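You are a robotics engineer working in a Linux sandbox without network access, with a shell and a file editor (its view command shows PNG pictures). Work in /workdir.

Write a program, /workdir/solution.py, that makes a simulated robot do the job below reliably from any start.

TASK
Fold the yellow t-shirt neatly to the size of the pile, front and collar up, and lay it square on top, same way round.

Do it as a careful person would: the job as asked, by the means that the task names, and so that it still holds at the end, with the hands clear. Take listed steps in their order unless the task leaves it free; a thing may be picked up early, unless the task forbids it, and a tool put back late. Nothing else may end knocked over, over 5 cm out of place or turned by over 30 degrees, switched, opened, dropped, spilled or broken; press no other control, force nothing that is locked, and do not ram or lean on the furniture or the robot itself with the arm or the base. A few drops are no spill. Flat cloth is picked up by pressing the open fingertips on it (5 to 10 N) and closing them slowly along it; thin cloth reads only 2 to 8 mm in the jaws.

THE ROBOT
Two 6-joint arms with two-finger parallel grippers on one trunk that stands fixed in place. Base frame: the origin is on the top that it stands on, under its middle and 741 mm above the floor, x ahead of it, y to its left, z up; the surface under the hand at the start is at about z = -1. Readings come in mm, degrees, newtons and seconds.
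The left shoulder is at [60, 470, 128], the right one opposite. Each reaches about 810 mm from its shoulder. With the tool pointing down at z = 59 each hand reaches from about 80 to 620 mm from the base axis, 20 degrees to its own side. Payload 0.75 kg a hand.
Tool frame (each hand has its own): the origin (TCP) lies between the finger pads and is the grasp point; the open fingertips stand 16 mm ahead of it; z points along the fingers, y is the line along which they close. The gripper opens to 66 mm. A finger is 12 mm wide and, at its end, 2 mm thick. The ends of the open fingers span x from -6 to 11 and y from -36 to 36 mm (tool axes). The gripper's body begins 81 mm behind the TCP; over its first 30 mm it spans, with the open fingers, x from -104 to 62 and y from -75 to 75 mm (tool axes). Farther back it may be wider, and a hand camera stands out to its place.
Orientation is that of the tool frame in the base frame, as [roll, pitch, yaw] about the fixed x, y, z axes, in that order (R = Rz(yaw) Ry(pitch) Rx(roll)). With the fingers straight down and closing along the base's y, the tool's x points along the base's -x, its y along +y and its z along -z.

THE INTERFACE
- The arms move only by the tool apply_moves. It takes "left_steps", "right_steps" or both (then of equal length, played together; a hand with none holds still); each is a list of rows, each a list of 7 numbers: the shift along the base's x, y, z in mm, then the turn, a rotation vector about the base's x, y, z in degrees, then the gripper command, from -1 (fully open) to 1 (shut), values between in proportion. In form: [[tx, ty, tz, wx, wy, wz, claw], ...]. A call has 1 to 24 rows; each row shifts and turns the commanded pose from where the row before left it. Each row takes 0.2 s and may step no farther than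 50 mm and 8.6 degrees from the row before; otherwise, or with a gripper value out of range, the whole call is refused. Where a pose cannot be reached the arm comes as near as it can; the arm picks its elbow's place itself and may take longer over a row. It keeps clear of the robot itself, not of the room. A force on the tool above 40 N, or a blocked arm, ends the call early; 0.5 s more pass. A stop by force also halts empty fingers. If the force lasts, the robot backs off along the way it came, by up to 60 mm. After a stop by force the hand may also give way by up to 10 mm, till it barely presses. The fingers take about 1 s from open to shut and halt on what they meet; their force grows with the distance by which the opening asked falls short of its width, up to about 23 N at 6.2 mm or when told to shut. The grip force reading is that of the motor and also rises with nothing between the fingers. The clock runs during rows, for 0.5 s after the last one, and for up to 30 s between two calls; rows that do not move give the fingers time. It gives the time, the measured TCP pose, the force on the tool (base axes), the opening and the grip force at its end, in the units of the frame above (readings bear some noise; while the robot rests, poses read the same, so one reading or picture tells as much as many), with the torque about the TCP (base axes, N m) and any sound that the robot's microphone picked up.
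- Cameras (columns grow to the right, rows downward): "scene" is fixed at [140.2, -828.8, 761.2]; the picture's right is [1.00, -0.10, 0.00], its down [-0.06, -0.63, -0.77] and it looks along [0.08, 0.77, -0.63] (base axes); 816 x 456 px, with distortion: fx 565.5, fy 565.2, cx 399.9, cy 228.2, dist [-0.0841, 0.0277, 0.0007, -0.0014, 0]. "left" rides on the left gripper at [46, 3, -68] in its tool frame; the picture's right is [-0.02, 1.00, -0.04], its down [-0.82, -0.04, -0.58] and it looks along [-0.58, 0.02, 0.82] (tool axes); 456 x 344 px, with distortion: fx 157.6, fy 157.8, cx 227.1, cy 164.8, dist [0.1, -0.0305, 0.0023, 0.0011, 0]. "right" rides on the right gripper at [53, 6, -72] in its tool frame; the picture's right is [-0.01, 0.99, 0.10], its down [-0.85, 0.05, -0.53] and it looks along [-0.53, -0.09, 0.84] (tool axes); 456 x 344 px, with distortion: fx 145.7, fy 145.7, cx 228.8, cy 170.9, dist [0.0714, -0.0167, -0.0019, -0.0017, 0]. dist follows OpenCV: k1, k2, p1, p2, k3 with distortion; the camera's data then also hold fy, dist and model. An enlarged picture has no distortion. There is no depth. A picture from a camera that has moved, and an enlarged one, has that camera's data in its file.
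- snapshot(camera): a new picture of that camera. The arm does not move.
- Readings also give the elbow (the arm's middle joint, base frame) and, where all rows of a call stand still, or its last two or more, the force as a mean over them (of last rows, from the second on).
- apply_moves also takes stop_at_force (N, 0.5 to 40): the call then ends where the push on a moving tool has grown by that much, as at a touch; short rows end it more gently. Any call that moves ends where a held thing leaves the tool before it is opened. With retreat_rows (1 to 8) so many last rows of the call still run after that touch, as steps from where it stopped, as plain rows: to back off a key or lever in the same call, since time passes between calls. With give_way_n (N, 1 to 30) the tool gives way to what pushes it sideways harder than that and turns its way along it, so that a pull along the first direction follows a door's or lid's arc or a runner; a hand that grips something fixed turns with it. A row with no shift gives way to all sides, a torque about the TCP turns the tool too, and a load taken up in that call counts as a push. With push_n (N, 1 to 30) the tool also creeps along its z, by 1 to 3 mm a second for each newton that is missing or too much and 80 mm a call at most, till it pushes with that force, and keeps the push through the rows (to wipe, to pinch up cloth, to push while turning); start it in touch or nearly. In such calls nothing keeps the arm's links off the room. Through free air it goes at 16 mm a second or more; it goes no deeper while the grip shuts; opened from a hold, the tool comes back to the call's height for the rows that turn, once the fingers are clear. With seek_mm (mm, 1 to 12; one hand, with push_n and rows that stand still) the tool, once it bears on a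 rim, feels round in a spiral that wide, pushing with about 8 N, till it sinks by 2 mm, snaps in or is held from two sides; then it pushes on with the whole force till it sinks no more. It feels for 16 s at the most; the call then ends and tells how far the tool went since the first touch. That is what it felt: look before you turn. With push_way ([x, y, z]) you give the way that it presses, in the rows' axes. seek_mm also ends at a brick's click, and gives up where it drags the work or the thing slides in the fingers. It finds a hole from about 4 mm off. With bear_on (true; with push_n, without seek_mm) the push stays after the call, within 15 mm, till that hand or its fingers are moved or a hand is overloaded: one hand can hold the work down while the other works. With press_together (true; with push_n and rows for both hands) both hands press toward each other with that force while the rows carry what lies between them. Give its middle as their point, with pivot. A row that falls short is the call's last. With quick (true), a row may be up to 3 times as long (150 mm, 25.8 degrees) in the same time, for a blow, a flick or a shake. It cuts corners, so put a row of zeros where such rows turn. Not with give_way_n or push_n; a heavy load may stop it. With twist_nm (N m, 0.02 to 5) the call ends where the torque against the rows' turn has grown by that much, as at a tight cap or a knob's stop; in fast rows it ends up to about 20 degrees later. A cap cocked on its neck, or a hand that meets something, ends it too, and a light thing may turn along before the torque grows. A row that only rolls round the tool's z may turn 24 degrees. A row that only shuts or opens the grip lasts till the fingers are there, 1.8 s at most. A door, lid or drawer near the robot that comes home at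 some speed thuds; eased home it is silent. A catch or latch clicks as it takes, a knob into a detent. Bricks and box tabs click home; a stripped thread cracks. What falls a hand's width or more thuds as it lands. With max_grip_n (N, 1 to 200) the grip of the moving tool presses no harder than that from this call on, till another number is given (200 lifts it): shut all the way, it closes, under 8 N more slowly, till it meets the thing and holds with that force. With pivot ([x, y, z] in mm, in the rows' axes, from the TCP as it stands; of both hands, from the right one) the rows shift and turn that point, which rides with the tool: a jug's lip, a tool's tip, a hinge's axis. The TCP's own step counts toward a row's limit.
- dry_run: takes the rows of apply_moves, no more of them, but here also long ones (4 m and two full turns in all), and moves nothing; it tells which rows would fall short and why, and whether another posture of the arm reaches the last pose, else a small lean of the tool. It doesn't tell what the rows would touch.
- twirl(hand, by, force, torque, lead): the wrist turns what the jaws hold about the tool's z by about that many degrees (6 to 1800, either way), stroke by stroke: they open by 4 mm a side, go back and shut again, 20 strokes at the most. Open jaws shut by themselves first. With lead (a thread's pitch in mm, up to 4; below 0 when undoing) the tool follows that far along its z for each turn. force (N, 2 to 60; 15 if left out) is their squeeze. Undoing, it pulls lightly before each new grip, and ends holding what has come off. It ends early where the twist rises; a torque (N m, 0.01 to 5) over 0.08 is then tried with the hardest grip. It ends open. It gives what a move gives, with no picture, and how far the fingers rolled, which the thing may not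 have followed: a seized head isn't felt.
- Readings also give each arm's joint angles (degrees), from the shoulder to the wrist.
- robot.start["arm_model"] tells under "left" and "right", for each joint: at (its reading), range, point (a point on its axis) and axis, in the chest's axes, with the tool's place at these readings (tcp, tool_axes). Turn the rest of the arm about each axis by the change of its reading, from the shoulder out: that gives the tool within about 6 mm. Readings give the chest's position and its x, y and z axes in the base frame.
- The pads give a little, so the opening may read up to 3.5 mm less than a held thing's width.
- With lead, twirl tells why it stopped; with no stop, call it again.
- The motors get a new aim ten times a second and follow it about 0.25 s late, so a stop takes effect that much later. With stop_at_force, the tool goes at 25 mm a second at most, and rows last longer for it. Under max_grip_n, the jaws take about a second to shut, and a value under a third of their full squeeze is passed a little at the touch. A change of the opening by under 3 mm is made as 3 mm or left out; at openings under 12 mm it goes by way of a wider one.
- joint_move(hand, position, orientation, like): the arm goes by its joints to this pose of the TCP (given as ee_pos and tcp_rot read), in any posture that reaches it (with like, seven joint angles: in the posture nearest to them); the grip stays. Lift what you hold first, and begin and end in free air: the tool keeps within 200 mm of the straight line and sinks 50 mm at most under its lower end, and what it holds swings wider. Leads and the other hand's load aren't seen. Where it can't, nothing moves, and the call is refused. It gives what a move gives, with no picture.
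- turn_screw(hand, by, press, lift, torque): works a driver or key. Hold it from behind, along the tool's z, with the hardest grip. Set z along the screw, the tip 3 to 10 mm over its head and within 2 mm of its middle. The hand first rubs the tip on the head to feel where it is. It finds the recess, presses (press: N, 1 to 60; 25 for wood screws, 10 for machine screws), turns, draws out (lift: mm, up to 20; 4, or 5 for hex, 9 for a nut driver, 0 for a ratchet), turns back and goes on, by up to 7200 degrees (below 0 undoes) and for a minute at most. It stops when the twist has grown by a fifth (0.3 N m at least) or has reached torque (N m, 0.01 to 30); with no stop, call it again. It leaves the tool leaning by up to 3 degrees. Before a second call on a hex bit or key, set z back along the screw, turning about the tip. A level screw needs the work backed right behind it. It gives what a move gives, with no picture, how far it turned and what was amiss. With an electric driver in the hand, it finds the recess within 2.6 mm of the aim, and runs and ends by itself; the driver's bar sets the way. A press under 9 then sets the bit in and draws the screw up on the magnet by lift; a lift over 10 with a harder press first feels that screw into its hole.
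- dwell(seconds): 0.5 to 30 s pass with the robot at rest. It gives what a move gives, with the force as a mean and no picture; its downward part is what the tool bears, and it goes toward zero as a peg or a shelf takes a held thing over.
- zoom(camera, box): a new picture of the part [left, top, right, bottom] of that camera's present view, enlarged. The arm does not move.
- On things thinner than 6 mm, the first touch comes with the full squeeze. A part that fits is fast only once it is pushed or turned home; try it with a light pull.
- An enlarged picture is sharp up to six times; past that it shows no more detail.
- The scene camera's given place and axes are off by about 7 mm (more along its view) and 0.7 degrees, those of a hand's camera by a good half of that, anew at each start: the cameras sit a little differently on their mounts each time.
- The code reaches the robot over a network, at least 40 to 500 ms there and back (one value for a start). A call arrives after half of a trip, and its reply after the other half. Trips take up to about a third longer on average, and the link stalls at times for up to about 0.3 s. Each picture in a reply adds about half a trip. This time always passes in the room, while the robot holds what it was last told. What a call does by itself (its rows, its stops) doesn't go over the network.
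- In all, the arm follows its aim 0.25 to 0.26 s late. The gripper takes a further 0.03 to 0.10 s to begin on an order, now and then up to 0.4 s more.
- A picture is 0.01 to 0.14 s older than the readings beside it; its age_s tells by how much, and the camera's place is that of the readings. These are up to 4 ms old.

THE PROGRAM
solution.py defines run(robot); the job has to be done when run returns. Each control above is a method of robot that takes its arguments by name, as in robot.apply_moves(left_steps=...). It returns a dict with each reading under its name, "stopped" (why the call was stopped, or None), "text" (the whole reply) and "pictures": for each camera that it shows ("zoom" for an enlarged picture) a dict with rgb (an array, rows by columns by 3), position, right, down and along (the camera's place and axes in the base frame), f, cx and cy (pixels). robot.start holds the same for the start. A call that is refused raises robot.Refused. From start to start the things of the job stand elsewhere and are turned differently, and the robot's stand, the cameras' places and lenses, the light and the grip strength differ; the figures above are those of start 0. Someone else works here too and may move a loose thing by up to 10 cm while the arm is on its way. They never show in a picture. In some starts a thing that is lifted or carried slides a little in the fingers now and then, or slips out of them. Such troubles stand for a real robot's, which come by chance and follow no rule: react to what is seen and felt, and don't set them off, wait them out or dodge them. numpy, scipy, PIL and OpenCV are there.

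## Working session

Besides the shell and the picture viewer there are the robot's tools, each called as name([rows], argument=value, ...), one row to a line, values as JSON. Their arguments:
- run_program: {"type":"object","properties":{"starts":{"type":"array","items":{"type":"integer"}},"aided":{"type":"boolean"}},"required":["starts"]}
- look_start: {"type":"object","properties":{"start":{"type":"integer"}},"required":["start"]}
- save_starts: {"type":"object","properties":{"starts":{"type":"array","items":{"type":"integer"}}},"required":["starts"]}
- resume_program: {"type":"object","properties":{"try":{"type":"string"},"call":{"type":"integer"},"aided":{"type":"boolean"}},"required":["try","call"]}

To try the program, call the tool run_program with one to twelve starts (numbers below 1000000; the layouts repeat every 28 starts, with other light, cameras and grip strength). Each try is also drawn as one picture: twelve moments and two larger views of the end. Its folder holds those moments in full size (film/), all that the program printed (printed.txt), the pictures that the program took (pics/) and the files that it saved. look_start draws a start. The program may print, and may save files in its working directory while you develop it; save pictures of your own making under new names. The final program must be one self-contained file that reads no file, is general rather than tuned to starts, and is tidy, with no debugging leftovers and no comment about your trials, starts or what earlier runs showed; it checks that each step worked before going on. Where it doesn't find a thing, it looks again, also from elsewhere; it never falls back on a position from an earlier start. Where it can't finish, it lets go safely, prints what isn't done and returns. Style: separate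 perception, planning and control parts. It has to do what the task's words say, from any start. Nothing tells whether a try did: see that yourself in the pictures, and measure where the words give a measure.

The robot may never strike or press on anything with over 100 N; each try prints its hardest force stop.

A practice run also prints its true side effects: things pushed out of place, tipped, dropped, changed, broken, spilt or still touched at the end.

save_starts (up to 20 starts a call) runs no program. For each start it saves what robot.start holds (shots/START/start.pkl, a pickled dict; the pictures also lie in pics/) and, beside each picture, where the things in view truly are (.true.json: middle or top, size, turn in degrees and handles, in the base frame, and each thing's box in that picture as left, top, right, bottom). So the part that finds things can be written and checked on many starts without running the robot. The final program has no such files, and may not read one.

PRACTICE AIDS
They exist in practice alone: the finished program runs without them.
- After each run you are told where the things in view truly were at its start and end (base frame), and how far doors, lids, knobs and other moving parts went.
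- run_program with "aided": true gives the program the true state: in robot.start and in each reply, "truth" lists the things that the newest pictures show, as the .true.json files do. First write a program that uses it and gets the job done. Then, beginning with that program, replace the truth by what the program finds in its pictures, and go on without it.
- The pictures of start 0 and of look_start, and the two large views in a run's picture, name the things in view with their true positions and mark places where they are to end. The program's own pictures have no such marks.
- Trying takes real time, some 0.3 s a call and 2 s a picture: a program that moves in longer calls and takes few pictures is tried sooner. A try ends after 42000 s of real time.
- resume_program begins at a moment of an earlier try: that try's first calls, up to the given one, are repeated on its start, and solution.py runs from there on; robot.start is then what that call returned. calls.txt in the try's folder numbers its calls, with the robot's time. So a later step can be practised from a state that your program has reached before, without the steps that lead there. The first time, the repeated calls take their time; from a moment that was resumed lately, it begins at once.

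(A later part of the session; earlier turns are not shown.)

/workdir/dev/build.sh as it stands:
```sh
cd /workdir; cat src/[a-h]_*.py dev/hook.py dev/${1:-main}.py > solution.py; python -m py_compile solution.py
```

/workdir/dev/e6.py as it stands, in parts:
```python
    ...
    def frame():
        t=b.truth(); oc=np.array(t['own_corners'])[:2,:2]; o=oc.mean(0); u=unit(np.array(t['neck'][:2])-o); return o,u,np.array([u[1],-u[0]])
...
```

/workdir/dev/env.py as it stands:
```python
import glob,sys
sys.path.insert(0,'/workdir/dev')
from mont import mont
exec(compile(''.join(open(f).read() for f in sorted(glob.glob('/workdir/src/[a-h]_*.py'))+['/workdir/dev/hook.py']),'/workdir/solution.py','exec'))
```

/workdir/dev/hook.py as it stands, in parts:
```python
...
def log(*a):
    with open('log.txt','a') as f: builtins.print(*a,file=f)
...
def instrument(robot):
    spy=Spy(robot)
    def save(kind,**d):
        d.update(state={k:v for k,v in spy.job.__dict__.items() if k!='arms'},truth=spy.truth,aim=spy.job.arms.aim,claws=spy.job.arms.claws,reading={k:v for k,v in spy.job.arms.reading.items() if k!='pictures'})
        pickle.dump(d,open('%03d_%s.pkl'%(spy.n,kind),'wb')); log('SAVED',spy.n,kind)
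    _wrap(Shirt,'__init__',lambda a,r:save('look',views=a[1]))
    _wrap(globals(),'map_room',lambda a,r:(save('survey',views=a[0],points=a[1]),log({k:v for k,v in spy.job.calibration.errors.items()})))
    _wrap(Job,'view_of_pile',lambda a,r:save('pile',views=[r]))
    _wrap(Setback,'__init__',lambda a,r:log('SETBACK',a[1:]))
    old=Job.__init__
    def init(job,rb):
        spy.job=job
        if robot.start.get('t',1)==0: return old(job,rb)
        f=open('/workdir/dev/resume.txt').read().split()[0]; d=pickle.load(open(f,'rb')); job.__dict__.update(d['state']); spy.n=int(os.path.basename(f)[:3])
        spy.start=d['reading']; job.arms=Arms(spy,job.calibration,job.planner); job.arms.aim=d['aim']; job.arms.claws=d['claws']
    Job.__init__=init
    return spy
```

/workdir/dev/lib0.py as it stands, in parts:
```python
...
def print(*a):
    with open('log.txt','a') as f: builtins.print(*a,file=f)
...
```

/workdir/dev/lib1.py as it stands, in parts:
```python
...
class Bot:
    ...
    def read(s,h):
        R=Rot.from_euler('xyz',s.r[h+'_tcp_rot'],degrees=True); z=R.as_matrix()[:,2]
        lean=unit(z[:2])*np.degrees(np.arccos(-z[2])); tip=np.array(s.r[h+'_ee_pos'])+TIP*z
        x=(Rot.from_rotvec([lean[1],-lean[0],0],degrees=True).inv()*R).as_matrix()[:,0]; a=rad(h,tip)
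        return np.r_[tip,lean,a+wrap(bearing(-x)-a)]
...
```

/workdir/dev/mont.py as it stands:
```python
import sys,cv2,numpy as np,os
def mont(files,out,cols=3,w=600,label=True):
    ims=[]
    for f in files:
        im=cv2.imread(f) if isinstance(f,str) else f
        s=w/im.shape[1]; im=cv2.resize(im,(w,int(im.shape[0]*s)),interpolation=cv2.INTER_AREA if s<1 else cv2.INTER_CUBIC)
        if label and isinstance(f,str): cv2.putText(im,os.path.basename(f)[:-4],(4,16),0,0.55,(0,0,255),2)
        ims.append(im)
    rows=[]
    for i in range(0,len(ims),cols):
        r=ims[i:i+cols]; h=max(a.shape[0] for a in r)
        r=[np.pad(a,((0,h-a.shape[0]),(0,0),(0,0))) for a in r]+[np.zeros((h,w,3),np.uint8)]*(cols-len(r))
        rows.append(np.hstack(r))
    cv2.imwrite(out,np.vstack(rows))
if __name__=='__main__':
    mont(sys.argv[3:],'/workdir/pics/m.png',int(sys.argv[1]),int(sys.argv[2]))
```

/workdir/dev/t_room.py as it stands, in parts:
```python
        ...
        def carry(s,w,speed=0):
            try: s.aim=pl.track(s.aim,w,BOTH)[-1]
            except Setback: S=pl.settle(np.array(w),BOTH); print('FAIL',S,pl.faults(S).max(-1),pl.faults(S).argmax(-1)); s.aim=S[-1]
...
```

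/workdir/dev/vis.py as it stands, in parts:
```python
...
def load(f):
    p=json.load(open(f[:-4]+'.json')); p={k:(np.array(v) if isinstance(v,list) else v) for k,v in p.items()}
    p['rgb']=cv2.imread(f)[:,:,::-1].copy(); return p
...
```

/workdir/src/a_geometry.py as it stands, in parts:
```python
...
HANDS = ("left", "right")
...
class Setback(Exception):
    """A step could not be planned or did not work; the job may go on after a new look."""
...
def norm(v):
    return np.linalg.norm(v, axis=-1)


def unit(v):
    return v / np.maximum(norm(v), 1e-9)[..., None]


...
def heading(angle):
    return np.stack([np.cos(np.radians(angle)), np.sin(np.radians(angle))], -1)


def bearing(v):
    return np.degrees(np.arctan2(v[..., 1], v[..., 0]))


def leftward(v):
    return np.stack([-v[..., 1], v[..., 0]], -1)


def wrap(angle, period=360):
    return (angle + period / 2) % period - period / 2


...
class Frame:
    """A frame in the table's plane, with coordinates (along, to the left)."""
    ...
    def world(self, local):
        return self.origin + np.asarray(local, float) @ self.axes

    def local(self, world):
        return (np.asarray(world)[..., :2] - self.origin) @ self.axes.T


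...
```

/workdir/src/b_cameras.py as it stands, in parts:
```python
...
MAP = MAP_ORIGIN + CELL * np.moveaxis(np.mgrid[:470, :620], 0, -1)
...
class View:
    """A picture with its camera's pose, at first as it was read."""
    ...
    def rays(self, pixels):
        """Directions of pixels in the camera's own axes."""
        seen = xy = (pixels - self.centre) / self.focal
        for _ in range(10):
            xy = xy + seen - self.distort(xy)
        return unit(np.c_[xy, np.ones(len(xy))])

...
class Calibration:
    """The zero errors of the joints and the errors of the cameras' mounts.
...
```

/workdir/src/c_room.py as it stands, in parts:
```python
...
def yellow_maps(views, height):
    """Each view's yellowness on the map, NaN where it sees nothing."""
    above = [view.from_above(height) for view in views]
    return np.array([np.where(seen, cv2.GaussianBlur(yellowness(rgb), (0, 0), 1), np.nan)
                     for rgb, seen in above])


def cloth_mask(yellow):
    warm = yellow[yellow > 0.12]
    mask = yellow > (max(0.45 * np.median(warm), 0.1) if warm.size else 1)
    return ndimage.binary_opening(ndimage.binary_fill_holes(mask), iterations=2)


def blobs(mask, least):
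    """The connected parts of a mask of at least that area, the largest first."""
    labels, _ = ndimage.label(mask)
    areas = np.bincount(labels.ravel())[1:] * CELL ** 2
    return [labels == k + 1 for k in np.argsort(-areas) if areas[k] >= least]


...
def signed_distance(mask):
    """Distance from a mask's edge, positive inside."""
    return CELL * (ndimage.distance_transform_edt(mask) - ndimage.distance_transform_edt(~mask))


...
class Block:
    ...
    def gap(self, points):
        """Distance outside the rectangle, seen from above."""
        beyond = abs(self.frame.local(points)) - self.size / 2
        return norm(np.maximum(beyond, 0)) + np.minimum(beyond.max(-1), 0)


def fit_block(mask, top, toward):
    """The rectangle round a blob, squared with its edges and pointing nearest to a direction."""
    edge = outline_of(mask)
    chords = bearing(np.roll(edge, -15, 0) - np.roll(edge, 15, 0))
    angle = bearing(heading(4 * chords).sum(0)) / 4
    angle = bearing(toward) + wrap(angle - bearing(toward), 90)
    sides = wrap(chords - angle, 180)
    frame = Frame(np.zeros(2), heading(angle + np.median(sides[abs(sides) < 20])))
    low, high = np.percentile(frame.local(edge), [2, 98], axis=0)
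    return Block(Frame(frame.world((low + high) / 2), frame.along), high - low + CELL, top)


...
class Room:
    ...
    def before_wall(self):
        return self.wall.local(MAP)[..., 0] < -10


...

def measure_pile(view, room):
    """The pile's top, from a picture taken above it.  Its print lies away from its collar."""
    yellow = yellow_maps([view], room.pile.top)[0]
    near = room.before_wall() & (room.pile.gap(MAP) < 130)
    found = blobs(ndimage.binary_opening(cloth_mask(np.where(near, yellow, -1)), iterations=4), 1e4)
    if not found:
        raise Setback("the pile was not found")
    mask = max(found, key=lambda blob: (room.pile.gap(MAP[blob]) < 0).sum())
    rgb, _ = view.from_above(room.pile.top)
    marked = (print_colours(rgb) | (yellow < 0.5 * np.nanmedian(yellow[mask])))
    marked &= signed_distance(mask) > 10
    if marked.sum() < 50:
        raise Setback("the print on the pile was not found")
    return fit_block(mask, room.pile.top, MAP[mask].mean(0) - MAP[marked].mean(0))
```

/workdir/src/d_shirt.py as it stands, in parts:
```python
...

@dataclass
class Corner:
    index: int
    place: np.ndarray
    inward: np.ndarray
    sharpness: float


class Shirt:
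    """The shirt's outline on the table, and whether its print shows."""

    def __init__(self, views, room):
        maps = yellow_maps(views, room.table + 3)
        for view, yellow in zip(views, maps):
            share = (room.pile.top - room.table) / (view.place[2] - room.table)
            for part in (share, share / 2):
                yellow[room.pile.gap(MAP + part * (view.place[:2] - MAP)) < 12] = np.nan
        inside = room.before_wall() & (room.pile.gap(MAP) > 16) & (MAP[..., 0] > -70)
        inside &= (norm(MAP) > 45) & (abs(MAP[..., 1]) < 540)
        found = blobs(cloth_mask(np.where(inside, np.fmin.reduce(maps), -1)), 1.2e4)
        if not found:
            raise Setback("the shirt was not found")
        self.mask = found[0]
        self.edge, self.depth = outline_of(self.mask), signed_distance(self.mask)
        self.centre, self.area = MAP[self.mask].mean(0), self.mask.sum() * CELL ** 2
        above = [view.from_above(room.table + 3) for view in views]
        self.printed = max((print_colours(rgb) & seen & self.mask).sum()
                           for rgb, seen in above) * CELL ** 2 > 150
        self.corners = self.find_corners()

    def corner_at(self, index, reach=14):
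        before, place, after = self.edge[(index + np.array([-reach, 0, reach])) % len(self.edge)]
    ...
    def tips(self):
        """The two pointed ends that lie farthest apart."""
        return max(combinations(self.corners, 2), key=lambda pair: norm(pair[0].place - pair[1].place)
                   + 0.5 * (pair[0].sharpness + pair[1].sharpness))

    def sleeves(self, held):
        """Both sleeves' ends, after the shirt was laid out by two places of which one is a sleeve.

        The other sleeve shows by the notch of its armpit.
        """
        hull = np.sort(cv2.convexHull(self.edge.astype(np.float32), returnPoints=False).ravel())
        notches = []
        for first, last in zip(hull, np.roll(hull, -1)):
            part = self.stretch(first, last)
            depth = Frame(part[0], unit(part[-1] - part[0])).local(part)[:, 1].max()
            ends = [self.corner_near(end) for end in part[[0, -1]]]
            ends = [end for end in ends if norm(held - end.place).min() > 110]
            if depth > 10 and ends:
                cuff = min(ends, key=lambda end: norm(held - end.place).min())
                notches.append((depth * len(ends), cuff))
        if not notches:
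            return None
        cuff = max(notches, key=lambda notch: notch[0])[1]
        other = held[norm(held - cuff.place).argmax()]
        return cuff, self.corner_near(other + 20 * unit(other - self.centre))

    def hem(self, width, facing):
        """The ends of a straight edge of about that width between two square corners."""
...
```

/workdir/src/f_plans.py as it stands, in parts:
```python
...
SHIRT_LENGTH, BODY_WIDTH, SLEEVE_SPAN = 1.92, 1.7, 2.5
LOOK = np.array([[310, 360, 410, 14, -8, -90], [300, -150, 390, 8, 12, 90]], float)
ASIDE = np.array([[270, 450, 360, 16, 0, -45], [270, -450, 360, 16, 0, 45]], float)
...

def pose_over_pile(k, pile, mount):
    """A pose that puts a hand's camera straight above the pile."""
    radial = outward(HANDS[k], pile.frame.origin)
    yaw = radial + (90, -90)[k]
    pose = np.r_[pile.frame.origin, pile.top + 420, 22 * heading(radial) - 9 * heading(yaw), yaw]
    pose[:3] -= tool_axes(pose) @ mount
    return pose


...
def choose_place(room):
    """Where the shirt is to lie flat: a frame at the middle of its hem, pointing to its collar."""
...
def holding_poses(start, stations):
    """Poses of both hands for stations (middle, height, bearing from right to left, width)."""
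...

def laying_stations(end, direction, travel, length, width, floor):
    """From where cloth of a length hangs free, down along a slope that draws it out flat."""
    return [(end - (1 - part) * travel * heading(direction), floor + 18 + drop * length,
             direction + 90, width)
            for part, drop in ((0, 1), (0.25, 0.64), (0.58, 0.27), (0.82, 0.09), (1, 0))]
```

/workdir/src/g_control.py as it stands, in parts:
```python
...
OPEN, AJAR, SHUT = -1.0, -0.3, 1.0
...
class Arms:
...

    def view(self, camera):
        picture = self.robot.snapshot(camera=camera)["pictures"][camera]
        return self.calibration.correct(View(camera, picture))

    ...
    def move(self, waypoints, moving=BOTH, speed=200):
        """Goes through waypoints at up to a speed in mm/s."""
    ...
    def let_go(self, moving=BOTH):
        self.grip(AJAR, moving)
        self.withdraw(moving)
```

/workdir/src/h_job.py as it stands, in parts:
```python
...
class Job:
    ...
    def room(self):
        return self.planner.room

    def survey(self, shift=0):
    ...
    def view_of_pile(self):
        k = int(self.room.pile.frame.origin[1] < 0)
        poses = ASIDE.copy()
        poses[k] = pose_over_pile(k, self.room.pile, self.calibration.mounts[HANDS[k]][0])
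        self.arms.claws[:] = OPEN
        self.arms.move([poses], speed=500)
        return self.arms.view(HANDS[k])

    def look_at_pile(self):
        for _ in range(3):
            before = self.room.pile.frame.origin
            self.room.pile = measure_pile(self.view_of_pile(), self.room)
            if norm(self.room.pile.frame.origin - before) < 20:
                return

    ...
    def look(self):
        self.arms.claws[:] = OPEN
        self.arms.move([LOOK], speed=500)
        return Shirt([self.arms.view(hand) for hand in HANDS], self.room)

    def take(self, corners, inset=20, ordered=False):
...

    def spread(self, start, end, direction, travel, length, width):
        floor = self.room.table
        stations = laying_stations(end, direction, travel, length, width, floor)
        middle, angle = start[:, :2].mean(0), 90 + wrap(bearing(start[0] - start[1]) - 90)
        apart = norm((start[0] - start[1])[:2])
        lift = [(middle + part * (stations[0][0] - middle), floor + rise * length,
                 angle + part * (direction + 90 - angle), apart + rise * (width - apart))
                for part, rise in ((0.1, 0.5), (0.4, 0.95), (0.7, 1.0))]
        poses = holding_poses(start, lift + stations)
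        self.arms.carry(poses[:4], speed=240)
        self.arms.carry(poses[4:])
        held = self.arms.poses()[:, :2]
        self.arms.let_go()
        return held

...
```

View /workdir/pics/m.png

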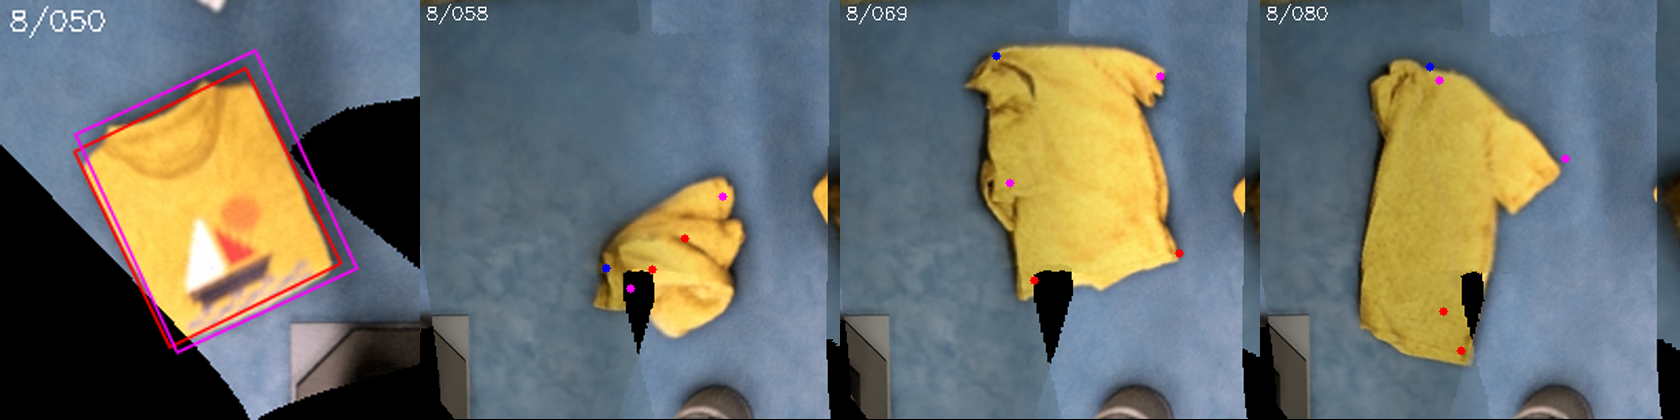

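```bash
cd /workdir/dev && cat > t_cov.py <<'E'
from env import *
R=[]
for st in range(30):
    s=pickle.load(open(f'/workdir/shots/{st}/start.pkl','rb')); c=Calibration(s); row=[]
    for h in HANDS:
        sh,T=c.mounts[h]; v=View(h,s['pictures'][h]); r=v.rays(np.array([[228.,0],[60,0],[396,0]]))@T.T
        row+=[*np.degrees(np.arctan2(-r[:,0],r[:,2])),np.degrees(np.arctan2(sh[0]-11,-sh[2])),*sh]
    R.append(row)
print(np.percentile(R,[0,10,50,90,100],axis=0)); print(np.array(R[8]))
d=pickle.load(open('/workdir/runs/013_start8/048_survey.pkl','rb')); print(len(d['points']))
print(d['state']['calibration'].errors)
V=d['views'][1:]+pickle.load(open('/workdir/runs/013_start8/069_look.pkl','rb'))['views']
mont([(v.rgb[:,:,::-1]*0.8+(1-v.clear)[...,None]*[0,0,50]).astype(np.uint8) for v in V],'/workdir/pics/m.png',6,260)
E
python t_cov.py
```

```text
[[-21.6 -17.6 -22.9  21.4  44.1  -9.2 -89.6 -19.6 -22.3 -14.1  21.5  43.5  -1.8 -88. ]
 [-16.2 -13.  -17.5  22.5  46.8  -7.  -89.4 -15.9 -17.4 -13.   22.   45.3  -1.2 -87.3]
 [-11.5  -9.4 -13.5  23.9  49.4  -2.4 -87.3 -11.4 -11.5  -8.8  24.3  49.2   4.8 -85.1]
 [ -8.   -4.3  -8.3  26.7  54.9   0.4 -84.3  -5.5  -7.7  -4.6  26.6  53.3   9.4 -82.7]
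 [ -6.6  -1.1  -7.6  27.4  57.1   2.3 -83.4  -4.7  -4.3  -0.3  26.9  55.7  10.6 -82.1]]
[-12.7  -8.  -17.3  22.5  46.5  -1.9 -85.6  -5.2  -5.3  -5.5  22.3  46.9   7.1 -87.5]
3370
{'scene': array([-0.7, -0.2, -0.1,  7.3,  8.2, -1.7,  0. ,  0. ,  0. ,  0. ,  0. ,  0. ]), 'left': array([ 0.4,  0.5,  0.3,  6.5, -0.7, -3.2, -1. ,  0. ,  0.4,  4.5,  3.9,  1.4]), 'right': array([-0.1, -0.2, -0.1,  0.4, -0.4, -2.7, -0.9, -0.5, -0.2,  5.4,  1.1,  1. ])}
```

View /workdir/pics/m.png

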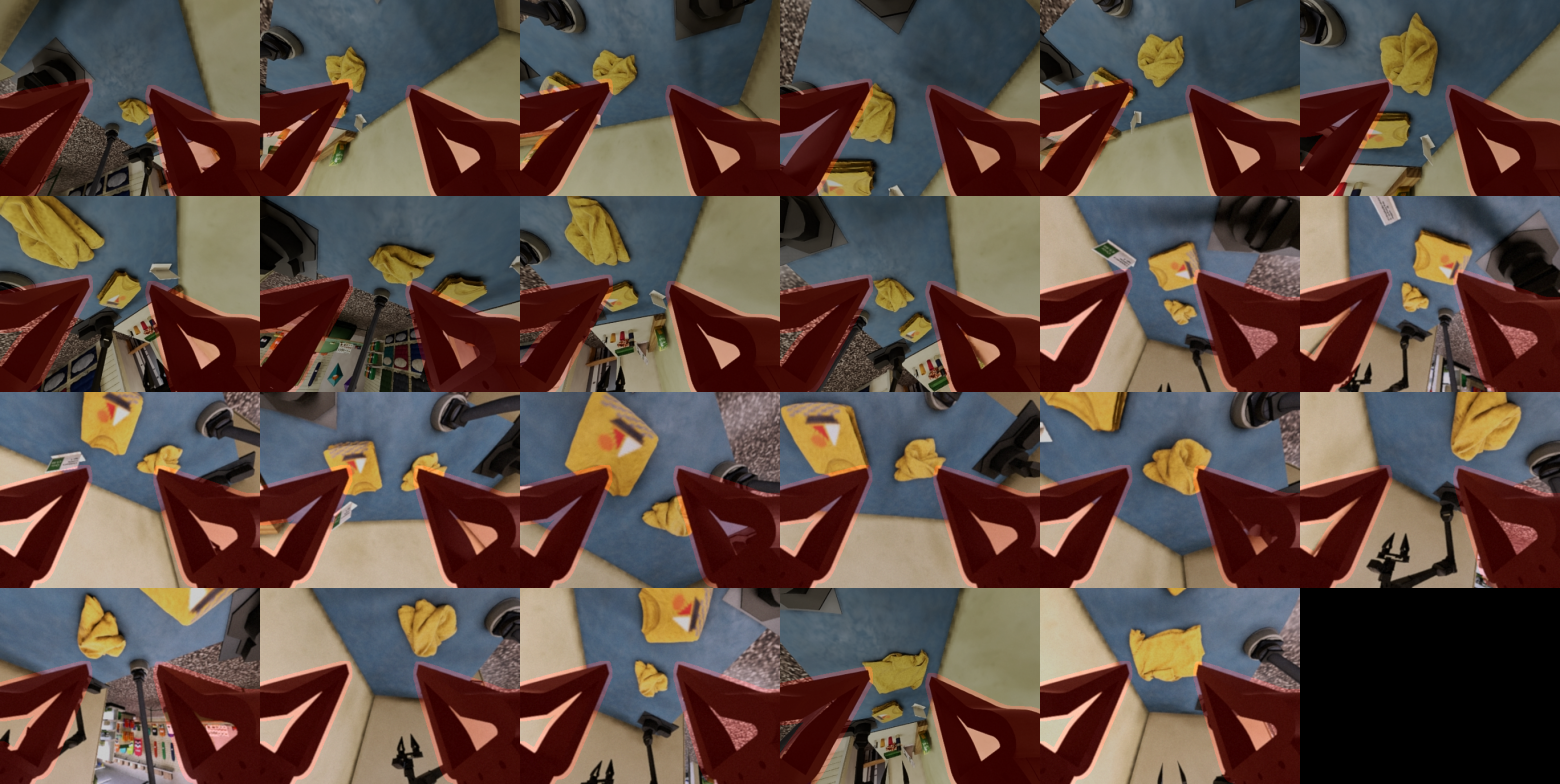

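```bash
cd /workdir && python - <<'E'
import re
s=open('src/f_plans.py').read()
s=s.replace("LOOK = np.array([[310, 360, 410, 14, -8, -90], [300, -150, 390, 8, 12, 90]], float)",
"LOOKS = np.array([[[300, 260, 390, 8, -15, -90], [300, -100, 380, 2, 30, 90]],\n                  [[320, 380, 410, 16, -3, -90], [300, -160, 390, 9, 10, 90]]], float)")
s=s.replace('''def pose_over_pile(k, pile, mount):''','''def pose_over_pile(k, pile, mount, turn):''').replace("yaw = radial + (90, -90)[k]","yaw = radial + turn").replace("22 * heading(radial) - 9 * heading(yaw)","16 * heading(radial) - 4 * heading(yaw)")
open('src/f_plans.py','w').write(s)
s=open('src/c_room.py').read()
a=s.index('def measure_pile')
s=s[:a]+'''def measure_pile(views, room):
    """The pile's top, from pictures taken above it.  Its print lies away from its collar."""
    maps = yellow_maps(views, room.pile.top - 6)
    yellow = np.nansum(maps, 0) / np.maximum(np.isfinite(maps).sum(0), 1)
    near = room.before_wall() & (room.pile.gap(MAP) < 130)
    found = blobs(ndimage.binary_opening(cloth_mask(np.where(near, yellow, -1)), iterations=3), 1e4)
    if not found:
        raise Setback("the pile was not found")
    mask = max(found, key=lambda blob: (room.pile.gap(MAP[blob]) < 0).sum())
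    mask = ndimage.binary_fill_holes(signed_distance(signed_distance(mask) > -30) > 29)
    marked = (yellow < 0.5 * np.median(yellow[mask])) & (signed_distance(mask) > 10)
    if marked.sum() < 50:
        raise Setback("the print on the pile was not found")
    return fit_block(mask, room.pile.top, MAP[mask].mean(0) - MAP[marked].mean(0))


'''
s=s.replace("np.percentile(frame.local(edge), [2, 98], axis=0)","np.percentile(frame.local(edge), [1, 99], axis=0)")
open('src/c_room.py','w').write(s)
s=open('src/h_job.py').read()
a=s.index('        poses = ASIDE.copy()'); b=s.index('    def look_at_pile')
s=s[:a]+'''        poses, views = ASIDE.copy(), []
        self.arms.claws[:] = OPEN
        for turn in (-90, 90):
            poses[k] = pose_over_pile(k, self.room.pile, self.calibration.mounts[HANDS[k]][0], turn)
            self.arms.move([poses], speed=500)
            views.append(self.arms.view(HANDS[k]))
        return views

'''+s[b:]
s=s.replace('''        self.arms.move([LOOK], speed=500)
        return Shirt([self.arms.view(hand) for hand in HANDS], self.room)''','''        views = []
        for poses in LOOKS:
            self.arms.move([poses], speed=500)
            views += [self.arms.view(hand) for hand in HANDS]
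        return Shirt(views, self.room)''')
open('src/h_job.py','w').write(s)
s=open('dev/hook.py').read().replace("views=[r]","views=r"); open('dev/hook.py','w').write(s)
E
cat > dev/x1.py <<'E'
def run(robot):
    job=Job(instrument(robot)); A=job.arms
    C=lambda x,y,a:Corner(0,np.array([x,y],float),heading(a),90)
    g=job.take([C(180,178,-45),C(242,-62,55)])
    A.carry(holding_poses(g,[(np.array([200,70]),200,100,215),(np.array([180,100]),430,90,215)]),speed=240)
    for w in range(230,360,15):
        A.carry(holding_poses(g,[(np.array([180,100]),430,90,w)]),speed=100)
        P=A.poses(); print(w,norm((P[0]-P[1])[:3]).round(),A.reading['left_force'],A.reading['right_force'],A.reading['left_opening'],A.reading['right_opening'])
        if w%30==20: A.view('scene'); A.view('left')
E
echo /workdir/runs/013_start8/069_look.pkl > dev/resume.txt; sh dev/build.sh x1; sed -n 67,71p runs/013_start8/calls.txt
```

```text
67 90.8 s apply_moves
68 90.9 s snapshot
69 91.2 s snapshot
70 93.9 s apply_moves
71 94.9 s apply_moves
```

resume_program(try="013_start8", call=69, aided=true)

```text
start 8: the program crashed; ended at 113 s after 17 calls; force stops 0; side effects: kids tee is still touched; picture: runs/014_start8/film.png
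truly, at the start (base frame, mm): yellow t-shirt middle [247.0, 51.0, 22.0], its own corners (two of the hem, then the upper outer ends) [[266.0, 48.0, -2.0], [220.0, 97.0, -2.0], [191.0, 127.0, 2.0], [327.0, -7.0, -2.0]], the middle of its top edge [222.0, 163.0, -2.0], 24% lying open; folded yellow t-shirt middle [295.0, -275.0, 49.0], turned -65.0 degrees; folded yellow t-shirt middle [305.0, -273.0, 27.0], turned -64.0 degrees; folded yellow t-shirt middle [298.0, -269.0, 7.0], turned -67.0 degrees; price sign middle [581.0, -307.0, 48.0], turned -33.0 degrees
truly, at the end (base frame, mm): yellow t-shirt middle [196.0, 232.0, 173.0], its own corners (two of the hem, then the upper outer ends) [[149.0, 236.0, 219.0], [180.0, 240.0, 431.0], [180.0, 290.0, 86.0], [252.0, 174.0, 0.0]], the middle of its top edge [190.0, 243.0, 25.0], 13% lying open
230 218.0 [1.0, -4.8, 5.1] [0.4, 0.1, -3.2] 4.4 3.4
245 231.0 [1.0, -7.0, 3.5] [0.4, 1.8, -3.4] 4.4 3.4
260 241.0 [1.5, -8.3, 4.4] [0.7, 4.0, -3.0] 4.8 3.4
275 251.0 [-0.3, -8.6, 5.0] [1.4, 10.9, 4.7] 4.8 3.7
290 263.0 [1.5, -9.4, 4.1] [-0.2, 6.1, -2.8] 4.8 3.7
Traceback (most recent call last):
  File "solution.py", line 1088, in run
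    A.carry(holding_poses(g,[(np.array([180,100]),430,90,w)]),speed=100)
    ~~~~~~~^^^^^^^^^^^^^^^^^^^^^^^^^^^^^^^^^^^^^^^^^^^^^^^^^^^^^^^^^^^^^
  File "solution.py", line 900, in carry
    self.move(waypoints, moving, speed)
    ~~~~~~~~~^^^^^^^^^^^^^^^^^^^^^^^^^^
  File "solution.py", line 861, in move
    self.send(rows, moving, quick=quick)
    ~~~~~~~~~^^^^^^^^^^^^^^^^^^^^^^^^^^^
  File "solution.py", line 827, in send
    raise Setback(f"a move ended early: {trouble}")
sol.Setback: a move ended early: stopped in row 1 (right hand): the held thing left the tool; the commanded pose is now the measured one
```

```bash
cd /workdir && ls runs/014_start8/pics/*.png && python dev/mont.py 3 520 $(ls runs/014_start8/pics/*_scene.png | tail -3) $(ls runs/014_start8/pics/*_left.png | tail -3) && grep carry runs/014_start8/log.txt | cut -c1-150 | head -4
```

```text
runs/014_start8/pics/082_right.png
runs/014_start8/pics/091_scene.png
runs/014_start8/pics/092_left.png
runs/014_start8/pics/095_scene.png
runs/014_start8/pics/096_left.png
runs/014_start8/pics/099_scene.png
runs/014_start8/pics/100_left.png
  #74 [21] t105 run/carry/move 11 l [ 180  208  430    6  -14 -151] err [-2.3  0.2 -6.7] F [-1.0, 1.1, -5.1] op 4.4
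  #74 [21] t105 run/carry/move 11 r [180  -8 430   9  35 129] err [ 1.7  3.7 -6.2] F [-1.1, -4.4, -5.7] op 3.4
  #75 [5] t106 run/carry/move 1 l [ 180  215  430    6  -14 -151] err [-0.7 -4.3 -4.3] F [1.0, -4.8, 5.1] op 4.4
  #75 [5] t106 run/carry/move 1 r [180 -15 430   9  34 129] err [  0.7   8.1 -10.8] F [0.4, 0.1, -3.2] op 3.4
```

View /workdir/pics/m.png

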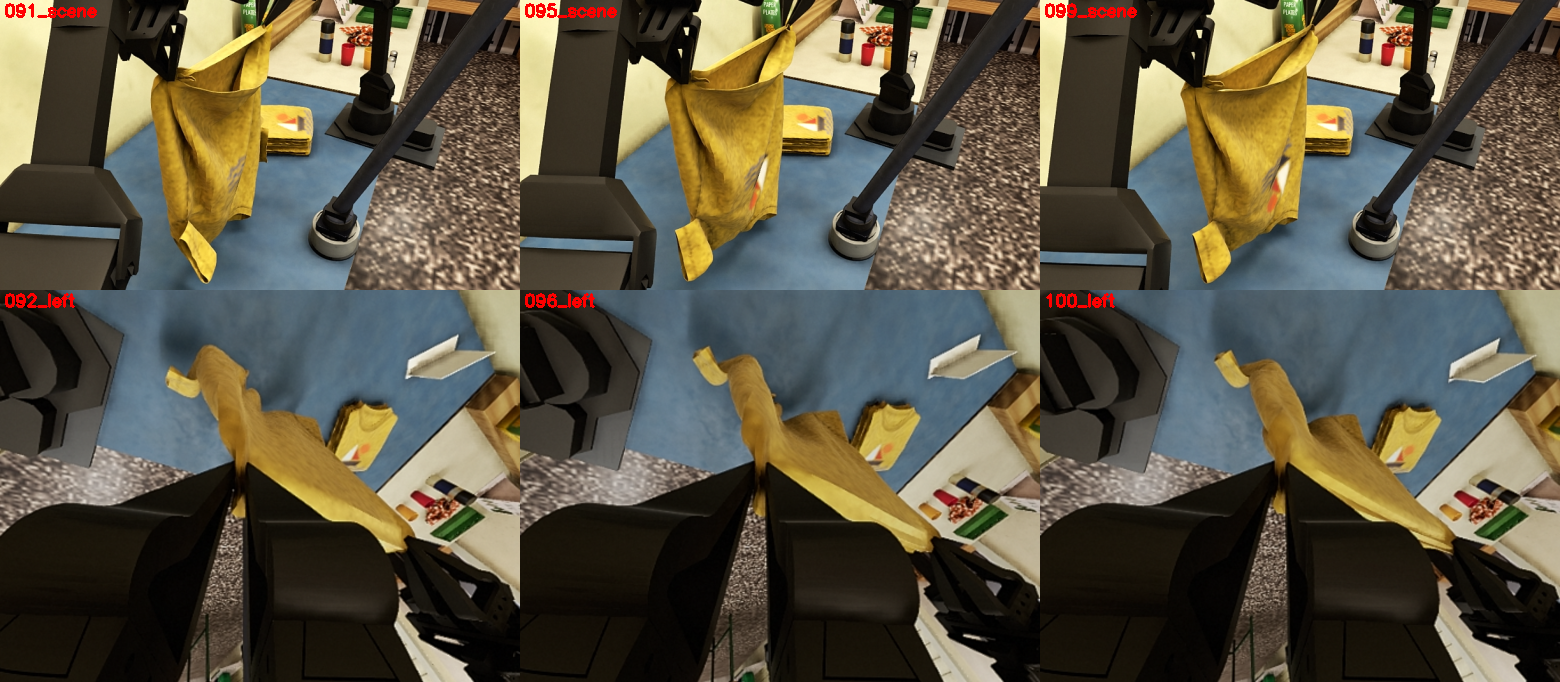

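```bash
cd /workdir && python - <<'E'
s=open('src/d_shirt.py').read()
s=s.replace('''    def sleeves(self, held):''','''    def free_ends(self, held):
        """The two outer corners of the end that trailed when the shirt was laid out."""
        across = unit(held[0] - held[1])
        frame = Frame(held.mean(0), leftward(across) * np.sign(leftward(across) @ (self.centre - held[0])))
        length = frame.local(self.edge)[:, 0].max()
        far = [c for c in self.corners if frame.local(c.place)[0] > 0.5 * length] or self.corners
        return [max(far, key=lambda c: frame.local(c.place) @ heading(angle) + 0.2 * c.sharpness)
                for angle in (55, -55)]

    def sleeves(self, held):''')
s=s.replace("if depth > 10 and ends:","if depth > 15 and len(ends) == 2:")
open('src/d_shirt.py','w').write(s)
s=open('src/f_plans.py').read()
a=s.index('def laying_stations')
s=s[:a]+'''@dataclass
class Lay:
    """How hanging cloth is laid down: the hands' middle at its start and end, and their bearing."""
    start: np.ndarray
    end: np.ndarray
    angle: float

    def lift(self, taken, floor, length):
        middle, across = taken[:, :2].mean(0), (taken[0] - taken[1])[:2]
        angle = 90 + wrap(bearing(across) - 90)
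        return [(middle + part * (self.start - middle), floor + rise * length,
                 angle + part * (self.angle - angle), norm(across) - 15)
                for part, rise in ((0.1, 0.5), (0.4, 0.95), (0.7, 1), (1, 1))]

    def slope(self, floor, length, width):
        """Down along a curve that draws the cloth out flat behind the hands."""
        return [(self.start + part * (self.end - self.start), floor + 24 + drop * (length - 24),
                 self.angle, width)
                for part, drop in ((0.25, 0.64), (0.58, 0.27), (0.82, 0.09), (1, 0))]


def lay_ahead(place, inset):
    end = place.world((inset, 0))
    return Lay(place.world((inset + (end[0] - 95) / abs(place.along[0]), 0)), end, bearing(-place.along) + 90)


def lay_sideways():
    return Lay(np.array([322.0, -10.0]), np.array([322.0, 245.0]), 0)


'''
open('src/f_plans.py','w').write(s)
s=open('src/g_control.py').read()
s=s.replace('''    def view(self, camera):''','''    def tension(self):
        """How hard the hands are pulled toward each other."""
        pull = np.subtract(self.reading["right_force"], self.reading["left_force"])
        return pull @ unit((self.aim[0] - self.aim[1])[:3]) / 2

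    def view(self, camera):''')
open('src/g_control.py','w').write(s)
s=open('src/h_job.py').read()
a=s.index('    def spread')
s=s[:a]+'''    def spread(self, taken, lay, length, widest=0):
        arms, floor = self.arms, self.room.table
        stations = lay.lift(taken, floor, length)
        arms.carry(holding_poses(taken, stations), speed=240)
        width, slack = stations[-1][3], []
        while width < widest - 5:
            width = min(width + 20, widest)
            arms.carry(holding_poses(taken, [(*stations[-1][:3], width)]), speed=110)
            slack.append(arms.tension())
            log('STRETCH', round(width), norm(np.diff(arms.poses()[:, :3], axis=0)), round(slack[-1], 1))
            if slack[-1] > max(min(slack) + 4, 6.5):
                width -= 10
                break
        arms.carry(holding_poses(taken, lay.slope(floor, length, width)))
        self.held = arms.poses()[:, :2]
        arms.let_go()


'''
open('src/h_job.py','w').write(s)
E
cat > dev/main.py <<'E'
def run(robot):
    job=Job(instrument(robot)); st=int(os.getcwd().split('start')[1])
    try:
        job.survey(); job.place=place=choose_place(job.room); log(job.room.pile,job.room.table,job.room.wall,place); L,W=job.room.pile.size
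        s=job.look(); job.spread(job.take(s.tips()),lay_ahead(place,40),2*L)
        s=job.look(); sl=s.sleeves(job.held) if st%2 else None; log('ROUTE',bool(sl))
        if not sl:
            job.spread(job.take(s.free_ends(job.held)),lay_ahead(place,15),2*L)
            s=job.look(); sl=s.free_ends(job.held)
        job.spread(job.take(sl),lay_sideways(),1.65*L,2.25*W)
        s=job.look(); hem=s.hem(BODY_WIDTH*W,heading(-90))
        if not hem: raise Setback('no hem')
        job.spread(job.take(hem,ordered=True),lay_ahead(place,15),2*L,BODY_WIDTH*W-35); job.look()
    except Setback as e:
        print('setback',e)
E
sh dev/build.sh
```

```text
(no output)
```

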